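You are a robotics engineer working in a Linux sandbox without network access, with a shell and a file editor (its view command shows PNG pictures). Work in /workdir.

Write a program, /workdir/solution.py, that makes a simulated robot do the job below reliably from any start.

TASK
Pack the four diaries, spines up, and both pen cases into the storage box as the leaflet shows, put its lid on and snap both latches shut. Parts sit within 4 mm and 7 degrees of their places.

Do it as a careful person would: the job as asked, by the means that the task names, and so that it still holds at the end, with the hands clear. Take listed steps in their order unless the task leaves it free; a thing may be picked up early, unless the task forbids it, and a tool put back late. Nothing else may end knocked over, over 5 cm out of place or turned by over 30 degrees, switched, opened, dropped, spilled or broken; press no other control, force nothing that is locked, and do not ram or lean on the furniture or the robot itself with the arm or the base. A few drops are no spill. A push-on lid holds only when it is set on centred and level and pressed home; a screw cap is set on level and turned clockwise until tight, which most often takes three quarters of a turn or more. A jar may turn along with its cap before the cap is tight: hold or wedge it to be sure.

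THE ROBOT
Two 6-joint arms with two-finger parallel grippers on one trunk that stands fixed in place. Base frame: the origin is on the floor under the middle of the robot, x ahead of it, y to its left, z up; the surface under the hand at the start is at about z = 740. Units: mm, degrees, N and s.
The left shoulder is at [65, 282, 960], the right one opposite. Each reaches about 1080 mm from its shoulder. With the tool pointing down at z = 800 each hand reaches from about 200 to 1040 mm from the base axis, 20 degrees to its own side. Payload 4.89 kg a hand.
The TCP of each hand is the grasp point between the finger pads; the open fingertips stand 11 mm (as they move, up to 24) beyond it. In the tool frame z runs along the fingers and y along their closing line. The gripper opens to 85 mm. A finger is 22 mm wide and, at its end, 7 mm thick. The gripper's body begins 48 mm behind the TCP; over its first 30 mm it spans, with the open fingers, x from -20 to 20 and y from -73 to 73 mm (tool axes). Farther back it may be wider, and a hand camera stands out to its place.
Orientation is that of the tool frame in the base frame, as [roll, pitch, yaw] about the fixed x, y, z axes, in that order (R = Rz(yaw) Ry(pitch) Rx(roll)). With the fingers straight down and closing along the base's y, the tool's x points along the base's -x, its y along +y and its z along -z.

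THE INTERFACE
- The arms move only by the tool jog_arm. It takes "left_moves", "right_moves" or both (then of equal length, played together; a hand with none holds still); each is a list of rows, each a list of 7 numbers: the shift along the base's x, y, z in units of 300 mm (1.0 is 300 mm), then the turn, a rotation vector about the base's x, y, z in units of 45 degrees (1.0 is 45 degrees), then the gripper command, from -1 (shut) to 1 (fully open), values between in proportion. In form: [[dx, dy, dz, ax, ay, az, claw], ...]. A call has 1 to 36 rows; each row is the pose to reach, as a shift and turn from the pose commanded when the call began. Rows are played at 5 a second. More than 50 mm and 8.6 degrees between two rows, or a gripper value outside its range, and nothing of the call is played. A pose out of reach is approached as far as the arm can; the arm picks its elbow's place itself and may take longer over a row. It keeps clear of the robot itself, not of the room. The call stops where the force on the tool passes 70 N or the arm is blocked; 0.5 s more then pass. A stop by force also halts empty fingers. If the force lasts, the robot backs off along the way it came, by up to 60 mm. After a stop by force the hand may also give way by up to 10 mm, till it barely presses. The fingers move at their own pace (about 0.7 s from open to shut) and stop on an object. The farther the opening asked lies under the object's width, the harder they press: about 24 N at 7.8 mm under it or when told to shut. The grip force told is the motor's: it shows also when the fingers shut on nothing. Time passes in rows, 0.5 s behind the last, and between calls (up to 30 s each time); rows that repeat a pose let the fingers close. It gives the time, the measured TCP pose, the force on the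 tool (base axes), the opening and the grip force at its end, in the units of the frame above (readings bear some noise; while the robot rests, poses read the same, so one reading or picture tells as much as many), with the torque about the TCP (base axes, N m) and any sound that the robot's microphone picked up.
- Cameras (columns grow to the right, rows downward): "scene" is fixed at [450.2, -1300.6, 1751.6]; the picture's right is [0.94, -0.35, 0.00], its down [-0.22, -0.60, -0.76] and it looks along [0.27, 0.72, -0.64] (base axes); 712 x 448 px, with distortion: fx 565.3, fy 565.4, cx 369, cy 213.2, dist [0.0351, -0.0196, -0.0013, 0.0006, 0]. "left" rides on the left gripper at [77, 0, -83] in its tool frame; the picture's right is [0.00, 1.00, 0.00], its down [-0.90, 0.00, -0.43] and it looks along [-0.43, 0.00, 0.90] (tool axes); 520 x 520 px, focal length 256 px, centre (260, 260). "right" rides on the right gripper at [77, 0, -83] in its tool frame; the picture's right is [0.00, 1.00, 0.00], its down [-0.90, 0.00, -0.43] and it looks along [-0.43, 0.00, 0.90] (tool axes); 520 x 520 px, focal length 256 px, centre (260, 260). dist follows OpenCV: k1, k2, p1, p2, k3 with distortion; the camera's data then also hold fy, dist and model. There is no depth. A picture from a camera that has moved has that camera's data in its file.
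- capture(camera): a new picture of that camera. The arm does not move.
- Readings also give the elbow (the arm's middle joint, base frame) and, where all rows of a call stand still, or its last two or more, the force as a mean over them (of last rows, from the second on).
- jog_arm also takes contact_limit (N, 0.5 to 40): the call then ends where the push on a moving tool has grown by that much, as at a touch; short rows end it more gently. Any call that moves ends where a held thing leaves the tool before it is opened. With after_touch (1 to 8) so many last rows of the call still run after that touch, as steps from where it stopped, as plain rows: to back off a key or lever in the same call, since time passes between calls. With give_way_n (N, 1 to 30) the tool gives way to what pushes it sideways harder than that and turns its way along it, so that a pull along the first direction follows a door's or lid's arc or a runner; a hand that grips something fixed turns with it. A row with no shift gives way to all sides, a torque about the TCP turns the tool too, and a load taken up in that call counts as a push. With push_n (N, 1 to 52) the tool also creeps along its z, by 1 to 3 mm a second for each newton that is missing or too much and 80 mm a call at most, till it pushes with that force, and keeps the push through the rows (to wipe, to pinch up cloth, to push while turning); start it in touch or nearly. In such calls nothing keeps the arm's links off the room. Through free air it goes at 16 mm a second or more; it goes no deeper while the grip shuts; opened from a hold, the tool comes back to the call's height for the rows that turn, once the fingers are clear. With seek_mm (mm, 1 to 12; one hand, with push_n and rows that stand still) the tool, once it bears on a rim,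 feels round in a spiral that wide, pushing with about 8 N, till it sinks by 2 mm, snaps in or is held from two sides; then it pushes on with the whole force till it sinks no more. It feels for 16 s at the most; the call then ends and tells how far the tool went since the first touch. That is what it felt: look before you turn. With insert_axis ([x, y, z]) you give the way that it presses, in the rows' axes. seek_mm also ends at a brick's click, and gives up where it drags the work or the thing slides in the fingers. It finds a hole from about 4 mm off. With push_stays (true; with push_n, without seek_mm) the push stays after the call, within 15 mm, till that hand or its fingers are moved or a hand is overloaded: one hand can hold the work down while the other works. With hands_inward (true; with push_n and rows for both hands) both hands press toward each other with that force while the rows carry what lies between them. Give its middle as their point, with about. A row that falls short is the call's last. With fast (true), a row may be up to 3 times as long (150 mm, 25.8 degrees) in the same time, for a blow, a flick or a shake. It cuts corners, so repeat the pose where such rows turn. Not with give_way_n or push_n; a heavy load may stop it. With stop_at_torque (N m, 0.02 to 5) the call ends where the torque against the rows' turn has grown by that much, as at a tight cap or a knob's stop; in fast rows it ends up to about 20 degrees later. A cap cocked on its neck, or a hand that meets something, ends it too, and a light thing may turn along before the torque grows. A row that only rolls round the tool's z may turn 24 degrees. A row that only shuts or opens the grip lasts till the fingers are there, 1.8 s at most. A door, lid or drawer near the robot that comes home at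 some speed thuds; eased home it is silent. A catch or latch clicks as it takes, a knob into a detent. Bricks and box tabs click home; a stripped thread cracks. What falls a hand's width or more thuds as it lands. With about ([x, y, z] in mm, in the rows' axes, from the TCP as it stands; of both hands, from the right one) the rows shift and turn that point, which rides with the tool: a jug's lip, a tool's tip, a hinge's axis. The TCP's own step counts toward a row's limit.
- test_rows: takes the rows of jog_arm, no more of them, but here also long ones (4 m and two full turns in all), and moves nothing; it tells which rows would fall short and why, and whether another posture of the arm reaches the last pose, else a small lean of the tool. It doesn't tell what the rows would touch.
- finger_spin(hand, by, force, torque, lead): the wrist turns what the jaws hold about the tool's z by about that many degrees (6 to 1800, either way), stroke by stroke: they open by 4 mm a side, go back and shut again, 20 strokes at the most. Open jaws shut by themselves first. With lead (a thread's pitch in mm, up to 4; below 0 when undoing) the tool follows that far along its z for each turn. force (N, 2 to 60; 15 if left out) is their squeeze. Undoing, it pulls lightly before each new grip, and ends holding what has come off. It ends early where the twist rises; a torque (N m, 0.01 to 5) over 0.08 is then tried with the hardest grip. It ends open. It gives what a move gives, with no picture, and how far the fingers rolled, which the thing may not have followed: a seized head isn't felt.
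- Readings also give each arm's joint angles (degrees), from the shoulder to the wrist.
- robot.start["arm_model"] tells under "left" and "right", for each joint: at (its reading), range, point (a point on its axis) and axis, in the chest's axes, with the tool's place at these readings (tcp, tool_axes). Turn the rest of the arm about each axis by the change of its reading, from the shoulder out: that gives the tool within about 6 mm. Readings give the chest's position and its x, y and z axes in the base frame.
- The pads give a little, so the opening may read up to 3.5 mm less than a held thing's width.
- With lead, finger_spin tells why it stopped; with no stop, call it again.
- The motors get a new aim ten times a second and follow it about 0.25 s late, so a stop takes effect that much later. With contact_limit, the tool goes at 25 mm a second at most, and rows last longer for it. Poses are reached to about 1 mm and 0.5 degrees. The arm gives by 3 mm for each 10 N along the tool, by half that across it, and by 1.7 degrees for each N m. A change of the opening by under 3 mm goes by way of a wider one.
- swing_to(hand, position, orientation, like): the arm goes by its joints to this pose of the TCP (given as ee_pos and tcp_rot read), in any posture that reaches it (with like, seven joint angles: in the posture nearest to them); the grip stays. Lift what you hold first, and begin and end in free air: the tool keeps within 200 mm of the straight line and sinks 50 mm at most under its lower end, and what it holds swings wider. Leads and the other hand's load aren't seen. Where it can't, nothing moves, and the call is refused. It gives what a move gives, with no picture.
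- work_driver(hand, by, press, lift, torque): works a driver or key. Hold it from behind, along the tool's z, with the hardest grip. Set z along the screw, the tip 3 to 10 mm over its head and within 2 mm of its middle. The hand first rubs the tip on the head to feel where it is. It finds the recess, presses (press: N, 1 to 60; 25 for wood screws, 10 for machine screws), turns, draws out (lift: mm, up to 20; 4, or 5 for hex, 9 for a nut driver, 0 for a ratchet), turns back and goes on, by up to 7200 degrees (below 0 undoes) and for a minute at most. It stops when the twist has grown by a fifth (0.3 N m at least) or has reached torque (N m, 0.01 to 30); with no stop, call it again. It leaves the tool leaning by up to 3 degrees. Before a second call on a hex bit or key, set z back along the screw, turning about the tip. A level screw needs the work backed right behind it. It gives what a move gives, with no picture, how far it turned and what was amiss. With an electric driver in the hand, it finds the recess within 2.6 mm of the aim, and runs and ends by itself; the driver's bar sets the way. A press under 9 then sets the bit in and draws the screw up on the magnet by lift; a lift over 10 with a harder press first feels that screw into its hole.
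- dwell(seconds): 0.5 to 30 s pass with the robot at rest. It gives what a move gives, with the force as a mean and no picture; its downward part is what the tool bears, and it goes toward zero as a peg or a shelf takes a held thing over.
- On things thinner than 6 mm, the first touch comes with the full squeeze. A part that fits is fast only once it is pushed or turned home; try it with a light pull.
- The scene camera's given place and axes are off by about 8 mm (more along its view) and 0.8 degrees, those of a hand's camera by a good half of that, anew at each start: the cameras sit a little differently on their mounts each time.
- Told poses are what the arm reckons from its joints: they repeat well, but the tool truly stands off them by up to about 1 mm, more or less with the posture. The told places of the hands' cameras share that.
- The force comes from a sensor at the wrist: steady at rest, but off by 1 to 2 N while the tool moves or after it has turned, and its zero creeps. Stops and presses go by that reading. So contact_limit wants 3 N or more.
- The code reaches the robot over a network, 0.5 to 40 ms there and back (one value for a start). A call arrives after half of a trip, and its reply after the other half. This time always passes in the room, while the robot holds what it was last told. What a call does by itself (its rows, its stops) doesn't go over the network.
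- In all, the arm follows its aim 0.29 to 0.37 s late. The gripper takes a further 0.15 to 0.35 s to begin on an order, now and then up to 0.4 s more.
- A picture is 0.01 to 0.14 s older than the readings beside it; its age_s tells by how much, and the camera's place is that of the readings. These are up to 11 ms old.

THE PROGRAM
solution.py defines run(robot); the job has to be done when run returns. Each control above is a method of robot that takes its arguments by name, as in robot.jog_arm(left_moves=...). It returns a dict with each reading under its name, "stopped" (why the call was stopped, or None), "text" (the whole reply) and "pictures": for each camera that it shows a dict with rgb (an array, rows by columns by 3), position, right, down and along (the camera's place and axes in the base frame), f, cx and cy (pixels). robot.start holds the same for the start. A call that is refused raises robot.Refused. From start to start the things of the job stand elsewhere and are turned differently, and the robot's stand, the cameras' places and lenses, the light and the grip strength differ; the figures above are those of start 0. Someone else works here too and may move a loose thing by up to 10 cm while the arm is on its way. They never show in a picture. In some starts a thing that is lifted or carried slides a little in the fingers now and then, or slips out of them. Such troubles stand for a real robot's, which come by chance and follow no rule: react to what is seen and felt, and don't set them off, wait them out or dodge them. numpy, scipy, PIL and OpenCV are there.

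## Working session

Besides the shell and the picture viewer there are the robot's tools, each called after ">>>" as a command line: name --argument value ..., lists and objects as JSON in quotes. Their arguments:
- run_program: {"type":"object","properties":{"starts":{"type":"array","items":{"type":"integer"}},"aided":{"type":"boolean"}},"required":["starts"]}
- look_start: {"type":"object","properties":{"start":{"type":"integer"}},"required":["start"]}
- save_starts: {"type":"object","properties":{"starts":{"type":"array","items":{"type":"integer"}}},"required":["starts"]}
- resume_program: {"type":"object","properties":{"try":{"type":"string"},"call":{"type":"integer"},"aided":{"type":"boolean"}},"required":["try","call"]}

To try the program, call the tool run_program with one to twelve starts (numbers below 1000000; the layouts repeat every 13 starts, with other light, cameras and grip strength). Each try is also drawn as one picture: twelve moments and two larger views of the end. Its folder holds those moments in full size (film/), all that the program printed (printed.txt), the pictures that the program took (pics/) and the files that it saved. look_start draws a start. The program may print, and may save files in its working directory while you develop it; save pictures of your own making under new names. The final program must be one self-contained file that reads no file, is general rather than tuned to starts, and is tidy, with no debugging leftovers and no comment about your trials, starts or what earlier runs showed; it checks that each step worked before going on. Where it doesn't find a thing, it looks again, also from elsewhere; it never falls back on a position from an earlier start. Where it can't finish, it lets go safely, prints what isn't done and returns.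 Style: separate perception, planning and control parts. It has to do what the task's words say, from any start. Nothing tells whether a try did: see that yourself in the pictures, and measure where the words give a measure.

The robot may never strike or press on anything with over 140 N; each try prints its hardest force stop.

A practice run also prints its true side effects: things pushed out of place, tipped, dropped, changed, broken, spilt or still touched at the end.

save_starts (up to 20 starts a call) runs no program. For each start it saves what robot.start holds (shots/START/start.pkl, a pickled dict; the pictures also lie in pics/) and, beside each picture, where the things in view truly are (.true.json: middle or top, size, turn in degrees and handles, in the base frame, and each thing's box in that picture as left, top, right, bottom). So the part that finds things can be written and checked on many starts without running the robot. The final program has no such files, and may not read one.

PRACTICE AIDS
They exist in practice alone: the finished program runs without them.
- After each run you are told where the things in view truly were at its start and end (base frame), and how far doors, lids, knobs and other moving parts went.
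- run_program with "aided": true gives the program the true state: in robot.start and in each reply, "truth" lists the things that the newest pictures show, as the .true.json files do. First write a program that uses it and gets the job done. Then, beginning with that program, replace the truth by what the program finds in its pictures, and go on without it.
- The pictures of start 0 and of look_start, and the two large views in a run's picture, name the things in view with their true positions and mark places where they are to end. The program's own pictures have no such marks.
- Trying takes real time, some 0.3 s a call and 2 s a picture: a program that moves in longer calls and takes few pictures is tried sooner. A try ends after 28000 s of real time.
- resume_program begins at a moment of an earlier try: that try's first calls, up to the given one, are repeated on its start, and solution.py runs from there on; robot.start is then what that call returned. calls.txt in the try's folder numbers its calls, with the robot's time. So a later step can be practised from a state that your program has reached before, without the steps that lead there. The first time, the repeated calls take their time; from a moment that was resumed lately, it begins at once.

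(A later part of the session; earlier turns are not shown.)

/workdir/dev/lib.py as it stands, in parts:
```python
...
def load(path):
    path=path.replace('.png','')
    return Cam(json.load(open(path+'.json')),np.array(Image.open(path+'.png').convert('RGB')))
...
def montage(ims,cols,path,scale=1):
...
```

>>> run_program --starts '[130,131,132,134,135,136,137,138,139,140,141,142]' --aided true

```text
start 130: the program crashed; ended at 4 s after 2 calls; force stops 0; side effects: none; picture: runs/012_start130/film.png
truly, at the start (base frame, mm): ribbed storage box middle [856.0, -67.0, 822.0], turned -8.0 degrees; blue diary middle [781.0, 215.0, 812.0], turned -168.0 degrees; pink diary middle [927.0, 245.0, 812.0], turned -168.0 degrees; purple diary middle [729.0, 205.0, 812.0], turned -168.0 degrees; white diary middle [875.0, 235.0, 812.0], turned -168.0 degrees; green pen case middle [828.0, 225.0, 810.0], turned -168.0 degrees; yellow pen case middle [682.0, 195.0, 810.0], turned -168.0 degrees; handled box lid middle [903.0, -564.0, 760.0], turned -108.0 degrees; left ribbed box latch middle [672.0, -41.0, 876.0], turned to 120.0 degrees (shut 0.0, open 120.0); book rack middle [807.0, 221.0, 762.0], turned 12.0 degrees
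truly, at the end (base frame, mm): ribbed storage box middle [856.0, -67.0, 822.0], turned -8.0 degrees; blue diary middle [781.0, 215.0, 812.0], turned -168.0 degrees; pink diary middle [927.0, 245.0, 812.0], turned -168.0 degrees; purple diary middle [729.0, 205.0, 812.0], turned -168.0 degrees; white diary middle [875.0, 235.0, 812.0], turned -168.0 degrees; green pen case middle [828.0, 225.0, 810.0], turned -168.0 degrees; yellow pen case middle [682.0, 195.0, 810.0], turned -168.0 degrees; handled box lid middle [903.0, -564.0, 760.0], turned -108.0 degrees; book rack middle [807.0, 221.0, 762.0], turned 12.0 degrees; left ribbed box latch middle [672.0, -41.0, 876.0], turned to 120.0 degrees (shut 0.0, open 120.0)
truly, parts that move: left ribbed box latch turns from 0 (shut) to 120 (open) degrees: 120 at the start, 120 to 120 on the way, 120 at the end
Traceback (most recent call last):
  File "solution.py", line 632, in run
    shot('left','survey',(830,100,TABLE),520); H['left'].travel(sc,parking('left'))
    ~~~~^^^^^^^^^^^^^^^^^^^^^^^^^^^^^^^^^^^^^
  File "solution.py", line 629, in shot
    h=H[side]; h.travel(sc,v); d=h.look(); d.update(tag=tag,side=side); log.append(d)
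               ~~~~~~~~^^^^^^
  File "solution.py", line 603, in travel
    raise Trouble(f"there is no free way for the {self.side} hand")
<run_path>.Trouble: there is no free way for the left hand

start 131: the program ran to its end; ended at 89 s after 43 calls; force stops 0; side effects: none; picture: runs/012_start131/film.png
truly, at the start (base frame, mm): ribbed storage box middle [835.0, -160.0, 822.0], turned 85.0 degrees; blue diary middle [827.0, 165.0, 812.0], turned -179.0 degrees; pink diary middle [976.0, 169.0, 812.0], turned -179.0 degrees; purple diary middle [774.0, 164.0, 812.0], turned -179.0 degrees; white diary middle [923.0, 168.0, 812.0], turned -179.0 degrees; green pen case middle [875.0, 166.0, 810.0], turned -179.0 degrees; yellow pen case middle [726.0, 162.0, 810.0], turned -179.0 degrees; handled box lid middle [832.0, -590.0, 760.0], turned -68.0 degrees; left ribbed box latch middle [817.0, -344.0, 876.0], turned to 120.0 degrees (shut 0.0, open 120.0); right ribbed box latch middle [852.0, 25.0, 876.0], turned to 120.0 degrees (shut 0.0, open 120.0); book rack middle [854.0, 166.0, 762.0], turned 1.0 degrees
truly, at the end (base frame, mm): ribbed storage box middle [835.0, -160.0, 822.0], turned 85.0 degrees; blue diary middle [827.0, 165.0, 812.0], turned -179.0 degrees; pink diary middle [976.0, 169.0, 812.0], turned -179.0 degrees; purple diary middle [774.0, 164.0, 812.0], turned -179.0 degrees; white diary middle [923.0, 168.0, 812.0], turned -179.0 degrees; green pen case middle [875.0, 166.0, 810.0], turned -179.0 degrees; yellow pen case middle [726.0, 162.0, 810.0], turned -179.0 degrees; handled box lid middle [832.0, -590.0, 760.0], turned -68.0 degrees
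truly, parts that move: left ribbed box latch turns from 0 (shut) to 120 (open) degrees: 120 at the start, 120 to 120 on the way, 120 at the end; right ribbed box latch turns from 0 (shut) to 120 (open) degrees: 120 at the start, 120 to 120 on the way, 120 at the end
left survey [ 786.  118. 1169.] 7 [0.58 0.26] 6.5
right survey_lid [ 813. -608. 1169.] 7 [0.53 0.32] 17.7
right survey [ 805. -207. 1171.] 4 [0.57 0.45] 22.9
right box-115 [ 828. -224. 1057.] 8 [0.46 0.21] 28.8
right box0 [ 808. -169. 1035.] 17 [0.28 0.16] 34.6
right box115 [ 790. -113.  997.] 8 [0.23 0.21] 40.4
right lid [ 883. -601.  980.] 5 [0.63 0.16] 47.0
left box-115 [ 739. -161. 1046.] 17 [0.27 0.31] 59.9
left box0 [ 803. -136. 1033.] 20 [0.53 0.2 ] 67.6
left box115 [826. -80. 991.] 14 [0.45 0.3 ] 76.0
left rack [ 879.  156. 1051.] 4 [0.3  0.11] 83.5

start 132: the program ran to its end; ended at 86 s after 42 calls; force stops 0; side effects: none; picture: runs/012_start132/film.png
truly, at the start (base frame, mm): ribbed storage box middle [773.0, -190.0, 822.0], turned -90.0 degrees; blue diary middle [773.0, 102.0, 812.0], turned 173.0 degrees; pink diary middle [921.0, 84.0, 812.0], turned 173.0 degrees; purple diary middle [721.0, 108.0, 812.0], turned 173.0 degrees; white diary middle [869.0, 91.0, 812.0], turned 173.0 degrees; green pen case middle [821.0, 96.0, 810.0], turned 173.0 degrees; yellow pen case middle [673.0, 114.0, 810.0], turned 173.0 degrees; handled box lid middle [909.0, -576.0, 760.0], turned -155.0 degrees; left ribbed box latch middle [772.0, -5.0, 876.0], turned to 120.0 degrees (shut 0.0, open 120.0); right ribbed box latch middle [775.0, -375.0, 876.0], turned to 120.0 degrees (shut 0.0, open 120.0); book rack middle [800.0, 99.0, 762.0], turned -7.0 degrees
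truly, at the end (base frame, mm): ribbed storage box middle [773.0, -190.0, 822.0], turned -90.0 degrees; blue diary middle [773.0, 102.0, 812.0], turned 173.0 degrees; pink diary middle [921.0, 84.0, 812.0], turned 173.0 degrees; purple diary middle [721.0, 108.0, 812.0], turned 173.0 degrees; white diary middle [869.0, 91.0, 812.0], turned 173.0 degrees; green pen case middle [821.0, 96.0, 810.0], turned 173.0 degrees; yellow pen case middle [673.0, 114.0, 810.0], turned 173.0 degrees; handled box lid middle [909.0, -576.0, 760.0], turned -155.0 degrees; right ribbed box latch middle [775.0, -375.0, 876.0], turned to 120.0 degrees (shut 0.0, open 120.0)
truly, parts that move: left ribbed box latch turns from 0 (shut) to 120 (open) degrees: 120 at the start, 120 to 120 on the way, 120 at the end; right ribbed box latch turns from 0 (shut) to 120 (open) degrees: 120 at the start, 120 to 120 on the way, 120 at the end
left survey [ 786.  118. 1169.] 7 [0.35 0.31] 6.7
right survey_lid [ 813. -608. 1169.] 7 [0.9  0.11] 17.9
right survey [ 805. -207. 1171.] 4 [0.39 0.11] 23.1
right box-115 [ 765. -254. 1057.] 8 [0.22 0.13] 28.9
right box0 [ 746. -199. 1035.] 17 [0.51 0.32] 34.7
right box115 [ 729. -143.  997.] 8 [0.66 0.15] 40.5
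right lid [ 923. -579.  985.] 4 [0.8  0.24] 46.9
left box-115 [ 686. -193. 1050.] 14 [0.78 0.27] 59.8
left box0 [ 751. -171. 1035.] 17 [0.91 0.23] 67.5
left box115 [ 776. -116.  993.] 12 [1.16 0.32] 75.4
left rack [ 833.   87. 1049.] 1 [0.43 0.25] 80.8

start 134: the program ran to its end; ended at 87 s after 42 calls; force stops 0; side effects: none; picture: runs/012_start134/film.png
truly, at the start (base frame, mm): ribbed storage box middle [791.0, -246.0, 822.0], turned -95.0 degrees; blue diary middle [802.0, 78.0, 812.0], turned -174.0 degrees; pink diary middle [950.0, 93.0, 812.0], turned -174.0 degrees; purple diary middle [749.0, 73.0, 812.0], turned -174.0 degrees; white diary middle [897.0, 88.0, 812.0], turned -174.0 degrees; green pen case middle [850.0, 83.0, 810.0], turned -174.0 degrees; yellow pen case middle [701.0, 68.0, 810.0], turned -174.0 degrees; handled box lid middle [845.0, -709.0, 760.0], turned -46.0 degrees; left ribbed box latch middle [809.0, -62.0, 876.0], turned to 120.0 degrees (shut 0.0, open 120.0); book rack middle [828.0, 81.0, 762.0], turned 6.0 degrees; right ribbed box latch middle [773.0, -430.0, 876.0], turned to 120.0 degrees (shut 0.0, open 120.0)
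truly, at the end (base frame, mm): ribbed storage box middle [791.0, -246.0, 822.0], turned -95.0 degrees; blue diary middle [802.0, 78.0, 812.0], turned -174.0 degrees; pink diary middle [950.0, 93.0, 812.0], turned -174.0 degrees; purple diary middle [749.0, 73.0, 812.0], turned -174.0 degrees; white diary middle [897.0, 88.0, 812.0], turned -174.0 degrees; green pen case middle [850.0, 83.0, 810.0], turned -174.0 degrees; yellow pen case middle [701.0, 68.0, 810.0], turned -174.0 degrees; handled box lid middle [845.0, -709.0, 760.0], turned -46.0 degrees; right ribbed box latch middle [773.0, -430.0, 876.0], turned to 120.0 degrees (shut 0.0, open 120.0)
truly, parts that move: left ribbed box latch turns from 0 (shut) to 120 (open) degrees: 120 at the start, 120 to 120 on the way, 120 at the end; right ribbed box latch turns from 0 (shut) to 120 (open) degrees: 120 at the start, 120 to 120 on the way, 120 at the end
left survey [ 786.  118. 1169.] 7 [0.29 0.03] 4.7
right survey_lid [ 813. -608. 1169.] 7 [0.55 0.42] 15.7
right survey [ 805. -207. 1171.] 4 [0.11 0.26] 20.8
right box-115 [ 778. -309. 1057.] 8 [0.72 0.33] 26.5
right box0 [ 763. -253. 1035.] 17 [0.71 0.22] 32.2
right box115 [ 751. -195.  997.] 8 [0.62 0.34] 37.9
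right lid [ 870. -718.  984.] 1 [0.44 0.38] 44.4
left box-115 [ 695. -238. 1046.] 17 [0.28 0.24] 57.4
left box0 [ 753. -212. 1031.] 23 [0.88 0.43] 65.6
left box115 [ 784. -160.  988.] 17 [0.78 0.36] 73.7
left rack [ 845.   70. 1052.] 7 [0.35 0.23] 81.1

start 135: the program ran to its end; ended at 88 s after 43 calls; force stops 0; side effects: none; picture: runs/012_start135/film.png
truly, at the start (base frame, mm): ribbed storage box middle [803.0, -203.0, 822.0], turned -103.0 degrees; blue diary middle [761.0, 142.0, 812.0], turned 177.0 degrees; pink diary middle [909.0, 134.0, 812.0], turned 177.0 degrees; purple diary middle [708.0, 145.0, 812.0], turned 177.0 degrees; white diary middle [856.0, 137.0, 812.0], turned 177.0 degrees; green pen case middle [808.0, 139.0, 810.0], turned 177.0 degrees; yellow pen case middle [660.0, 147.0, 810.0], turned 177.0 degrees; handled box lid middle [901.0, -664.0, 760.0], turned 158.0 degrees; right ribbed box latch middle [762.0, -384.0, 876.0], turned to 120.0 degrees (shut 0.0, open 120.0); left ribbed box latch middle [843.0, -22.0, 876.0], turned to 120.0 degrees (shut 0.0, open 120.0); book rack middle [787.0, 140.0, 762.0], turned -3.0 degrees
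truly, at the end (base frame, mm): ribbed storage box middle [803.0, -203.0, 822.0], turned -103.0 degrees; blue diary middle [761.0, 142.0, 812.0], turned 177.0 degrees; pink diary middle [909.0, 134.0, 812.0], turned 177.0 degrees; purple diary middle [708.0, 145.0, 812.0], turned 177.0 degrees; white diary middle [856.0, 137.0, 812.0], turned 177.0 degrees; green pen case middle [808.0, 139.0, 810.0], turned 177.0 degrees; yellow pen case middle [660.0, 147.0, 810.0], turned 177.0 degrees; handled box lid middle [901.0, -664.0, 760.0], turned 158.0 degrees; right ribbed box latch middle [762.0, -384.0, 876.0], turned to 120.0 degrees (shut 0.0, open 120.0)
truly, parts that move: right ribbed box latch turns from 0 (shut) to 120 (open) degrees: 120 at the start, 120 to 120 on the way, 120 at the end; left ribbed box latch turns from 0 (shut) to 120 (open) degrees: 120 at the start, 120 to 120 on the way, 120 at the end
left survey [ 786.  118. 1169.] 7 [0.39 0.32] 7.8
right survey_lid [ 813. -608. 1169.] 7 [0.58 0.23] 19.0
right survey [ 805. -207. 1171.] 4 [0.27 0.31] 24.2
right box-115 [ 793. -267. 1057.] 8 [0.58 0.32] 30.0
right box0 [ 775. -211. 1035.] 17 [0.45 0.33] 35.8
right box115 [ 760. -154.  997.] 8 [0.96 0.21] 41.6
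right lid [ 902. -664.  986.] 7 [0.62 0.35] 48.2
left box-115 [ 707. -199. 1046.] 17 [0.73 0.39] 61.4
left box0 [ 772. -177. 1033.] 20 [0.73 0.16] 69.1
left box115 [ 799. -123.  991.] 14 [0.69 0.22] 77.4
left rack [ 830.  125. 1047.] 2 [1.01 0.37] 82.8

start 136: the program ran to its end; ended at 87 s after 43 calls; force stops 0; side effects: none; picture: runs/012_start136/film.png
truly, at the start (base frame, mm): ribbed storage box middle [826.0, -146.0, 822.0], turned 100.0 degrees; blue diary middle [822.0, 200.0, 812.0], turned 171.0 degrees; pink diary middle [970.0, 177.0, 812.0], turned 171.0 degrees; purple diary middle [770.0, 208.0, 812.0], turned 171.0 degrees; white diary middle [917.0, 185.0, 812.0], turned 171.0 degrees; green pen case middle [870.0, 192.0, 810.0], turned 171.0 degrees; yellow pen case middle [723.0, 215.0, 810.0], turned 171.0 degrees; handled box lid middle [829.0, -572.0, 760.0], turned -176.0 degrees; left ribbed box latch middle [858.0, -329.0, 876.0], turned to 120.0 degrees (shut 0.0, open 120.0); right ribbed box latch middle [795.0, 37.0, 876.0], turned to 120.0 degrees (shut 0.0, open 120.0)
truly, at the end (base frame, mm): ribbed storage box middle [826.0, -146.0, 822.0], turned 100.0 degrees; blue diary middle [822.0, 200.0, 812.0], turned 171.0 degrees; pink diary middle [970.0, 177.0, 812.0], turned 171.0 degrees; purple diary middle [770.0, 208.0, 812.0], turned 171.0 degrees; white diary middle [917.0, 185.0, 812.0], turned 171.0 degrees; green pen case middle [870.0, 192.0, 810.0], turned 171.0 degrees; yellow pen case middle [723.0, 215.0, 810.0], turned 171.0 degrees; handled box lid middle [829.0, -572.0, 760.0], turned -176.0 degrees
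truly, parts that move: left ribbed box latch turns from 0 (shut) to 120 (open) degrees: 120 at the start, 120 to 120 on the way, 120 at the end; right ribbed box latch turns from 0 (shut) to 120 (open) degrees: 120 at the start, 120 to 120 on the way, 120 at the end
left survey [ 786.  118. 1169.] 7 [0.96 0.14] 8.6
right survey_lid [ 813. -608. 1169.] 7 [0.33 0.36] 19.5
right survey [ 805. -207. 1171.] 4 [1.34 0.15] 24.6
right box-115 [ 820. -210. 1057.] 8 [0.73 0.43] 30.1
right box0 [ 799. -156. 1035.] 17 [0.65 0.36] 35.7
right box115 [ 781. -100.  997.] 8 [0.82 0.18] 41.4
right lid [ 880. -582.  980.] 5 [0.47 0.24] 47.9
left box-115 [ 740. -155. 1050.] 14 [0.84 0.32] 60.3
left box0 [ 803. -129. 1035.] 17 [1.2  0.34] 67.8
left box115 [824. -72. 993.] 12 [0.12 0.13] 76.0
left rack [ 874.  192. 1051.] 4 [0.24 0.29] 81.0

start 137: the program ran to its end; ended at 91 s after 44 calls; force stops 0; side effects: none; picture: runs/012_start137/film.png
truly, at the start (base frame, mm): ribbed storage box middle [887.0, -154.0, 822.0], turned 102.0 degrees; blue diary middle [782.0, 178.0, 812.0], turned -162.0 degrees; pink diary middle [924.0, 223.0, 812.0], turned -162.0 degrees; purple diary middle [731.0, 162.0, 812.0], turned -162.0 degrees; white diary middle [873.0, 207.0, 812.0], turned -162.0 degrees; green pen case middle [827.0, 193.0, 810.0], turned -162.0 degrees; yellow pen case middle [685.0, 147.0, 810.0], turned -162.0 degrees; handled box lid middle [917.0, -558.0, 760.0], turned 177.0 degrees; book rack middle [807.0, 186.0, 762.0], turned 18.0 degrees; right ribbed box latch middle [848.0, 27.0, 876.0], turned to 120.0 degrees (shut 0.0, open 120.0)
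truly, at the end (base frame, mm): ribbed storage box middle [887.0, -154.0, 822.0], turned 102.0 degrees; blue diary middle [782.0, 178.0, 812.0], turned -162.0 degrees; pink diary middle [924.0, 223.0, 812.0], turned -162.0 degrees; purple diary middle [731.0, 162.0, 812.0], turned -162.0 degrees; white diary middle [873.0, 207.0, 812.0], turned -162.0 degrees; green pen case middle [827.0, 193.0, 810.0], turned -162.0 degrees; yellow pen case middle [685.0, 147.0, 810.0], turned -162.0 degrees; handled box lid middle [917.0, -558.0, 760.0], turned 177.0 degrees
truly, parts that move: right ribbed box latch turns from 0 (shut) to 120 (open) degrees: 120 at the start, 120 to 120 on the way, 120 at the end; left ribbed box latch turns from 0 (shut) to 120 (open) degrees: 120 at the start, 120 to 120 on the way, 120 at the end
left survey [ 786.  118. 1169.] 7 [0.53 0.1 ] 8.3
right survey_lid [ 813. -608. 1169.] 7 [0.86 0.44] 19.5
right survey [ 805. -207. 1171.] 4 [0.33 0.26] 24.6
right box-115 [ 879. -218. 1057.] 8 [0.54 0.34] 30.4
right box0 [ 860. -163. 1035.] 17 [0.73 0.48] 36.2
right box115 [ 843. -107.  997.] 8 [0.71 0.33] 42.0
right lid [ 931. -560.  985.] 4 [0.8  0.18] 48.4
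left box-115 [ 781. -152. 1042.] 20 [0.95 0.19] 61.2
left box0 [ 845. -125. 1031.] 23 [0.51 0.24] 69.5
left box115 [861. -65. 984.] 20 [0.95 0.24] 77.8
left rack [ 852.  164. 1047.] 2 [0.48 0.11] 85.2

start 138: the program ran to its end; ended at 88 s after 43 calls; force stops 0; side effects: none; picture: runs/012_start138/film.png
truly, at the start (base frame, mm): ribbed storage box middle [834.0, -187.0, 822.0], turned 168.0 degrees; blue diary middle [782.0, 246.0, 812.0], turned 157.0 degrees; pink diary middle [920.0, 189.0, 812.0], turned 157.0 degrees; purple diary middle [733.0, 267.0, 812.0], turned 157.0 degrees; white diary middle [871.0, 209.0, 812.0], turned 157.0 degrees; green pen case middle [827.0, 228.0, 810.0], turned 157.0 degrees; yellow pen case middle [689.0, 285.0, 810.0], turned 157.0 degrees; handled box lid middle [936.0, -560.0, 760.0], turned -3.0 degrees; right ribbed box latch middle [653.0, -148.0, 876.0], turned to 120.0 degrees (shut 0.0, open 120.0); book rack middle [807.0, 236.0, 762.0], turned -23.0 degrees
truly, at the end (base frame, mm): ribbed storage box middle [834.0, -187.0, 822.0], turned 168.0 degrees; blue diary middle [782.0, 246.0, 812.0], turned 157.0 degrees; pink diary middle [920.0, 189.0, 812.0], turned 157.0 degrees; purple diary middle [733.0, 267.0, 812.0], turned 157.0 degrees; white diary middle [871.0, 209.0, 812.0], turned 157.0 degrees; green pen case middle [827.0, 228.0, 810.0], turned 157.0 degrees; yellow pen case middle [689.0, 285.0, 810.0], turned 157.0 degrees; handled box lid middle [936.0, -560.0, 760.0], turned -3.0 degrees; right ribbed box latch middle [653.0, -148.0, 876.0], turned to 120.0 degrees (shut 0.0, open 120.0)
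truly, parts that move: right ribbed box latch turns from 0 (shut) to 120 (open) degrees: 120 at the start, 120 to 120 on the way, 120 at the end; left ribbed box latch turns from 0 (shut) to 120 (open) degrees: 120 at the start, 120 to 120 on the way, 120 at the end
left survey [ 786.  118. 1169.] 7 [0.97 0.37] 8.2
right survey_lid [ 813. -608. 1169.] 7 [0.75 0.27] 19.3
right survey [ 805. -207. 1171.] 4 [0.65 0.33] 24.4
right box-115 [ 825. -251. 1057.] 8 [0.48 0.32] 30.1
right box0 [ 806. -195. 1035.] 17 [0.66 0.33] 35.9
right box115 [ 791. -139.  997.] 8 [0.29 0.34] 41.6
right lid [ 937. -560.  986.] 7 [0.33 0.3 ] 48.0
left box-115 [ 738. -186. 1046.] 17 [0.15 0.1 ] 60.8
left box0 [ 802. -162. 1033.] 20 [1.02 0.42] 69.0
left box115 [ 820. -102.  988.] 17 [0.53 0.44] 77.2
left rack [ 853.  235. 1047.] 2 [0.79 0.15] 82.4

start 139: the program ran to its end; ended at 94 s after 44 calls; force stops 0; side effects: none; picture: runs/012_start139/film.png
truly, at the start (base frame, mm): ribbed storage box middle [838.0, -192.0, 822.0], turned -68.0 degrees; blue diary middle [785.0, 89.0, 812.0], turned -164.0 degrees; pink diary middle [928.0, 129.0, 812.0], turned -164.0 degrees; purple diary middle [734.0, 75.0, 812.0], turned -164.0 degrees; white diary middle [877.0, 115.0, 812.0], turned -164.0 degrees; green pen case middle [831.0, 102.0, 810.0], turned -164.0 degrees; yellow pen case middle [688.0, 62.0, 810.0], turned -164.0 degrees; handled box lid middle [833.0, -629.0, 760.0], turned -120.0 degrees; left ribbed box latch middle [768.0, -21.0, 877.0], turned to 118.5 degrees (shut 0.0, open 120.0); right ribbed box latch middle [909.0, -363.0, 876.0], turned to 120.0 degrees (shut 0.0, open 120.0); book rack middle [810.0, 96.0, 762.0], turned 16.0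 degrees
truly, at the end (base frame, mm): ribbed storage box middle [838.0, -192.0, 822.0], turned -68.0 degrees; blue diary middle [785.0, 89.0, 812.0], turned -164.0 degrees; pink diary middle [928.0, 129.0, 812.0], turned -164.0 degrees; purple diary middle [734.0, 75.0, 812.0], turned -164.0 degrees; white diary middle [877.0, 115.0, 812.0], turned -164.0 degrees; green pen case middle [831.0, 102.0, 810.0], turned -164.0 degrees; yellow pen case middle [688.0, 62.0, 810.0], turned -164.0 degrees; handled box lid middle [833.0, -629.0, 760.0], turned -120.0 degrees
truly, parts that move: left ribbed box latch turns from 0 (shut) to 120 (open) degrees: 118.5 at the start, 118.5 to 118.5 on the way, 118.5 at the end; right ribbed box latch turns from 0 (shut) to 120 (open) degrees: 120 at the start, 120 to 120 on the way, 120 at the end
left survey [ 786.  118. 1169.] 7 [0.26 0.32] 9.0
right survey_lid [ 813. -608. 1169.] 7 [0.72 0.29] 20.4
right survey [ 805. -207. 1171.] 4 [0.74 0.42] 25.7
right box-115 [ 828. -256. 1057.] 8 [0.61 0.31] 31.7
right box0 [ 810. -200. 1035.] 17 [0.41 0.26] 37.6
right box115 [ 795. -143.  997.] 8 [0.52 0.22] 43.5
right lid [ 871. -639.  983.] 2 [0.4  0.32] 50.3
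left box-115 [ 742. -191. 1046.] 17 [0.72 0.25] 63.5
left box0 [ 798. -160. 1031.] 23 [0.85 0.26] 72.0
left box115 [ 824. -107.  988.] 17 [0.58 0.33] 80.5
left rack [ 836.   77. 1051.] 4 [0.56 0.46] 88.2

start 140: the program ran to its end; ended at 91 s after 44 calls; force stops 0; side effects: none; picture: runs/012_start140/film.png
truly, at the start (base frame, mm): ribbed storage box middle [796.0, -246.0, 822.0], turned 93.0 degrees; blue diary middle [788.0, 94.0, 812.0], turned 161.0 degrees; pink diary middle [929.0, 44.0, 812.0], turned 161.0 degrees; purple diary middle [738.0, 111.0, 812.0], turned 161.0 degrees; white diary middle [879.0, 62.0, 812.0], turned 161.0 degrees; green pen case middle [834.0, 78.0, 810.0], turned 161.0 degrees; yellow pen case middle [693.0, 127.0, 810.0], turned 161.0 degrees; handled box lid middle [866.0, -625.0, 760.0], turned 6.0 degrees; left ribbed box latch middle [807.0, -431.0, 876.0], turned to 120.0 degrees (shut 0.0, open 120.0); right ribbed box latch middle [785.0, -61.0, 876.0], turned to 120.0 degrees (shut 0.0, open 120.0); book rack middle [813.0, 85.0, 762.0], turned -19.0 degrees
truly, at the end (base frame, mm): ribbed storage box middle [796.0, -246.0, 822.0], turned 93.0 degrees; blue diary middle [788.0, 94.0, 812.0], turned 161.0 degrees; pink diary middle [929.0, 44.0, 812.0], turned 161.0 degrees; purple diary middle [738.0, 111.0, 812.0], turned 161.0 degrees; white diary middle [879.0, 62.0, 812.0], turned 161.0 degrees; green pen case middle [834.0, 78.0, 810.0], turned 161.0 degrees; yellow pen case middle [693.0, 127.0, 810.0], turned 161.0 degrees; handled box lid middle [866.0, -625.0, 760.0], turned 6.0 degrees
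truly, parts that move: left ribbed box latch turns from 0 (shut) to 120 (open) degrees: 120 at the start, 120 to 120 on the way, 120 at the end; right ribbed box latch turns from 0 (shut) to 120 (open) degrees: 120 at the start, 120 to 120 on the way, 120 at the end
left survey [ 786.  118. 1169.] 7 [0.19 0.11] 8.6
right survey_lid [ 813. -608. 1169.] 7 [0.19 0.14] 19.7
right survey [ 805. -207. 1171.] 4 [0.76 0.23] 24.9
right box-115 [ 783. -309. 1057.] 8 [0.46 0.14] 30.7
right box0 [ 768. -253. 1035.] 17 [0.9  0.23] 36.5
right box115 [ 756. -195.  997.] 8 [0.66 0.14] 42.4
right lid [ 892. -632.  984.] 1 [0.79 0.3 ] 48.8
left box-115 [ 700. -238. 1046.] 17 [1.14 0.16] 61.7
left box0 [ 758. -212. 1031.] 23 [1.06 0.41] 70.0
left box115 [ 788. -160.  988.] 17 [1.07 0.2 ] 78.3
left rack [ 839.   83. 1051.] 4 [0.61 0.32] 85.8

start 141: the program ran to its end; ended at 86 s after 43 calls; force stops 0; side effects: none; picture: runs/012_start141/film.png
truly, at the start (base frame, mm): ribbed storage box middle [836.0, -167.0, 822.0], turned -81.0 degrees; blue diary middle [770.0, 191.0, 812.0], turned 166.0 degrees; pink diary middle [914.0, 154.0, 812.0], turned 166.0 degrees; purple diary middle [719.0, 204.0, 812.0], turned 166.0 degrees; white diary middle [863.0, 167.0, 812.0], turned 166.0 degrees; green pen case middle [817.0, 179.0, 810.0], turned 166.0 degrees; yellow pen case middle [672.0, 216.0, 810.0], turned 166.0 degrees; handled box lid middle [951.0, -592.0, 760.0], turned -178.0 degrees; book rack middle [796.0, 184.0, 762.0], turned -14.0 degrees; left ribbed box latch middle [807.0, 16.0, 876.0], turned to 120.0 degrees (shut 0.0, open 120.0)
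truly, at the end (base frame, mm): ribbed storage box middle [836.0, -167.0, 822.0], turned -81.0 degrees; blue diary middle [770.0, 191.0, 812.0], turned 166.0 degrees; pink diary middle [914.0, 154.0, 812.0], turned 166.0 degrees; purple diary middle [719.0, 204.0, 812.0], turned 166.0 degrees; white diary middle [863.0, 167.0, 812.0], turned 166.0 degrees; green pen case middle [817.0, 179.0, 810.0], turned 166.0 degrees; yellow pen case middle [672.0, 216.0, 810.0], turned 166.0 degrees; handled box lid middle [951.0, -592.0, 760.0], turned -178.0 degrees
truly, parts that move: left ribbed box latch turns from 0 (shut) to 120 (open) degrees: 120 at the start, 120 to 120 on the way, 120 at the end; right ribbed box latch turns from 0 (shut) to 120 (open) degrees: 120 at the start, 120 to 120 on the way, 120 at the end
left survey [ 786.  118. 1169.] 7 [1.21 0.13] 8.2
right survey_lid [ 813. -608. 1169.] 7 [0.41 0.18] 19.1
right survey [ 805. -207. 1171.] 4 [1.13 0.32] 24.1
right box-115 [ 828. -231. 1057.] 8 [0.72 0.16] 29.8
right box0 [ 809. -176. 1035.] 17 [0.41 0.14] 35.4
right box115 [ 792. -120.  997.] 8 [0.73 0.47] 41.1
right lid [ 939. -590.  985.] 10 [0.54 0.21] 47.5
left box-115 [ 740. -168. 1046.] 17 [0.28 0.26] 60.4
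left box0 [ 804. -143. 1033.] 20 [0.96 0.34] 67.8
left box115 [828. -87. 991.] 14 [0.11 0.33] 75.9
left rack [ 840.  177. 1047.] 2 [0.76 0.17] 81.0

start 142: the program ran to its end; ended at 90 s after 43 calls; force stops 0; side effects: none; picture: runs/012_start142/film.png
truly, at the start (base frame, mm): ribbed storage box middle [852.0, -243.0, 822.0], turned -168.0 degrees; blue diary middle [757.0, 112.0, 812.0], turned -176.0 degrees; pink diary middle [906.0, 123.0, 812.0], turned -176.0 degrees; purple diary middle [704.0, 108.0, 812.0], turned -176.0 degrees; white diary middle [853.0, 119.0, 812.0], turned -176.0 degrees; green pen case middle [805.0, 115.0, 810.0], turned -176.0 degrees; yellow pen case middle [656.0, 104.0, 810.0], turned -176.0 degrees; handled box lid middle [802.0, -606.0, 760.0], turned 177.0 degrees; right ribbed box latch middle [671.0, -280.0, 876.0], turned to 120.0 degrees (shut 0.0, open 120.0); book rack middle [783.0, 114.0, 762.0], turned 4.0 degrees
truly, at the end (base frame, mm): ribbed storage box middle [852.0, -243.0, 822.0], turned -168.0 degrees; blue diary middle [757.0, 112.0, 812.0], turned -176.0 degrees; pink diary middle [906.0, 123.0, 812.0], turned -176.0 degrees; purple diary middle [704.0, 108.0, 812.0], turned -176.0 degrees; white diary middle [853.0, 119.0, 812.0], turned -176.0 degrees; green pen case middle [805.0, 115.0, 810.0], turned -176.0 degrees; yellow pen case middle [656.0, 104.0, 810.0], turned -176.0 degrees; handled box lid middle [802.0, -606.0, 760.0], turned 177.0 degrees; right ribbed box latch middle [671.0, -280.0, 876.0], turned to 120.0 degrees (shut 0.0, open 120.0)
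truly, parts that move: right ribbed box latch turns from 0 (shut) to 120 (open) degrees: 120 at the start, 120 to 120 on the way, 120 at the end; left ribbed box latch turns from 0 (shut) to 120 (open) degrees: 120 at the start, 120 to 120 on the way, 120 at the end
left survey [ 786.  118. 1169.] 7 [0.48 0.16] 6.8
right survey_lid [ 813. -608. 1169.] 7 [0.69 0.06] 18.0
right survey [ 805. -207. 1171.] 4 [0.82 0.15] 23.2
right box-115 [ 838. -306. 1057.] 8 [0.77 0.1 ] 29.1
right box0 [ 824. -249. 1035.] 17 [0.51 0.16] 34.9
right box115 [ 813. -192.  997.] 8 [0.87 0.13] 40.8
right lid [ 865. -622.  977.] 8 [0.82 0.17] 47.2
left box-115 [ 738. -224. 1037.] 23 [0.43 0.15] 60.1
left box0 [ 804. -203. 1028.] 26 [0.48 0.19] 68.5
left box115 [ 828. -146.  980.] 23 [0.14 0.07] 76.8
left rack [ 825.   94. 1047.] 2 [0.69 0.33] 84.4
```

```bash
cd /workdir/dev; cat > data.py <<'EOF'
import pickle,glob
from lib import montage
SETS={int(p.split('start')[1].split('/')[0]):p for p in sorted(glob.glob('/workdir/runs/01[12]_start*/log.pkl'))}
def get(s):
    log,th=pickle.load(open(SETS[s],'rb')); return {(d['side'],d['tag']):d for d in log},th
EOF
python -c "
from data import *
ims=[]
for s in SETS:
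    L,th=get(s); ims+=[L[k]['picture']['rgb'][:330] for k in (('left','survey'),('right','survey'))]
montage(ims,4,'/tmp/m.png',.95)"
```

```text
(no output)
```

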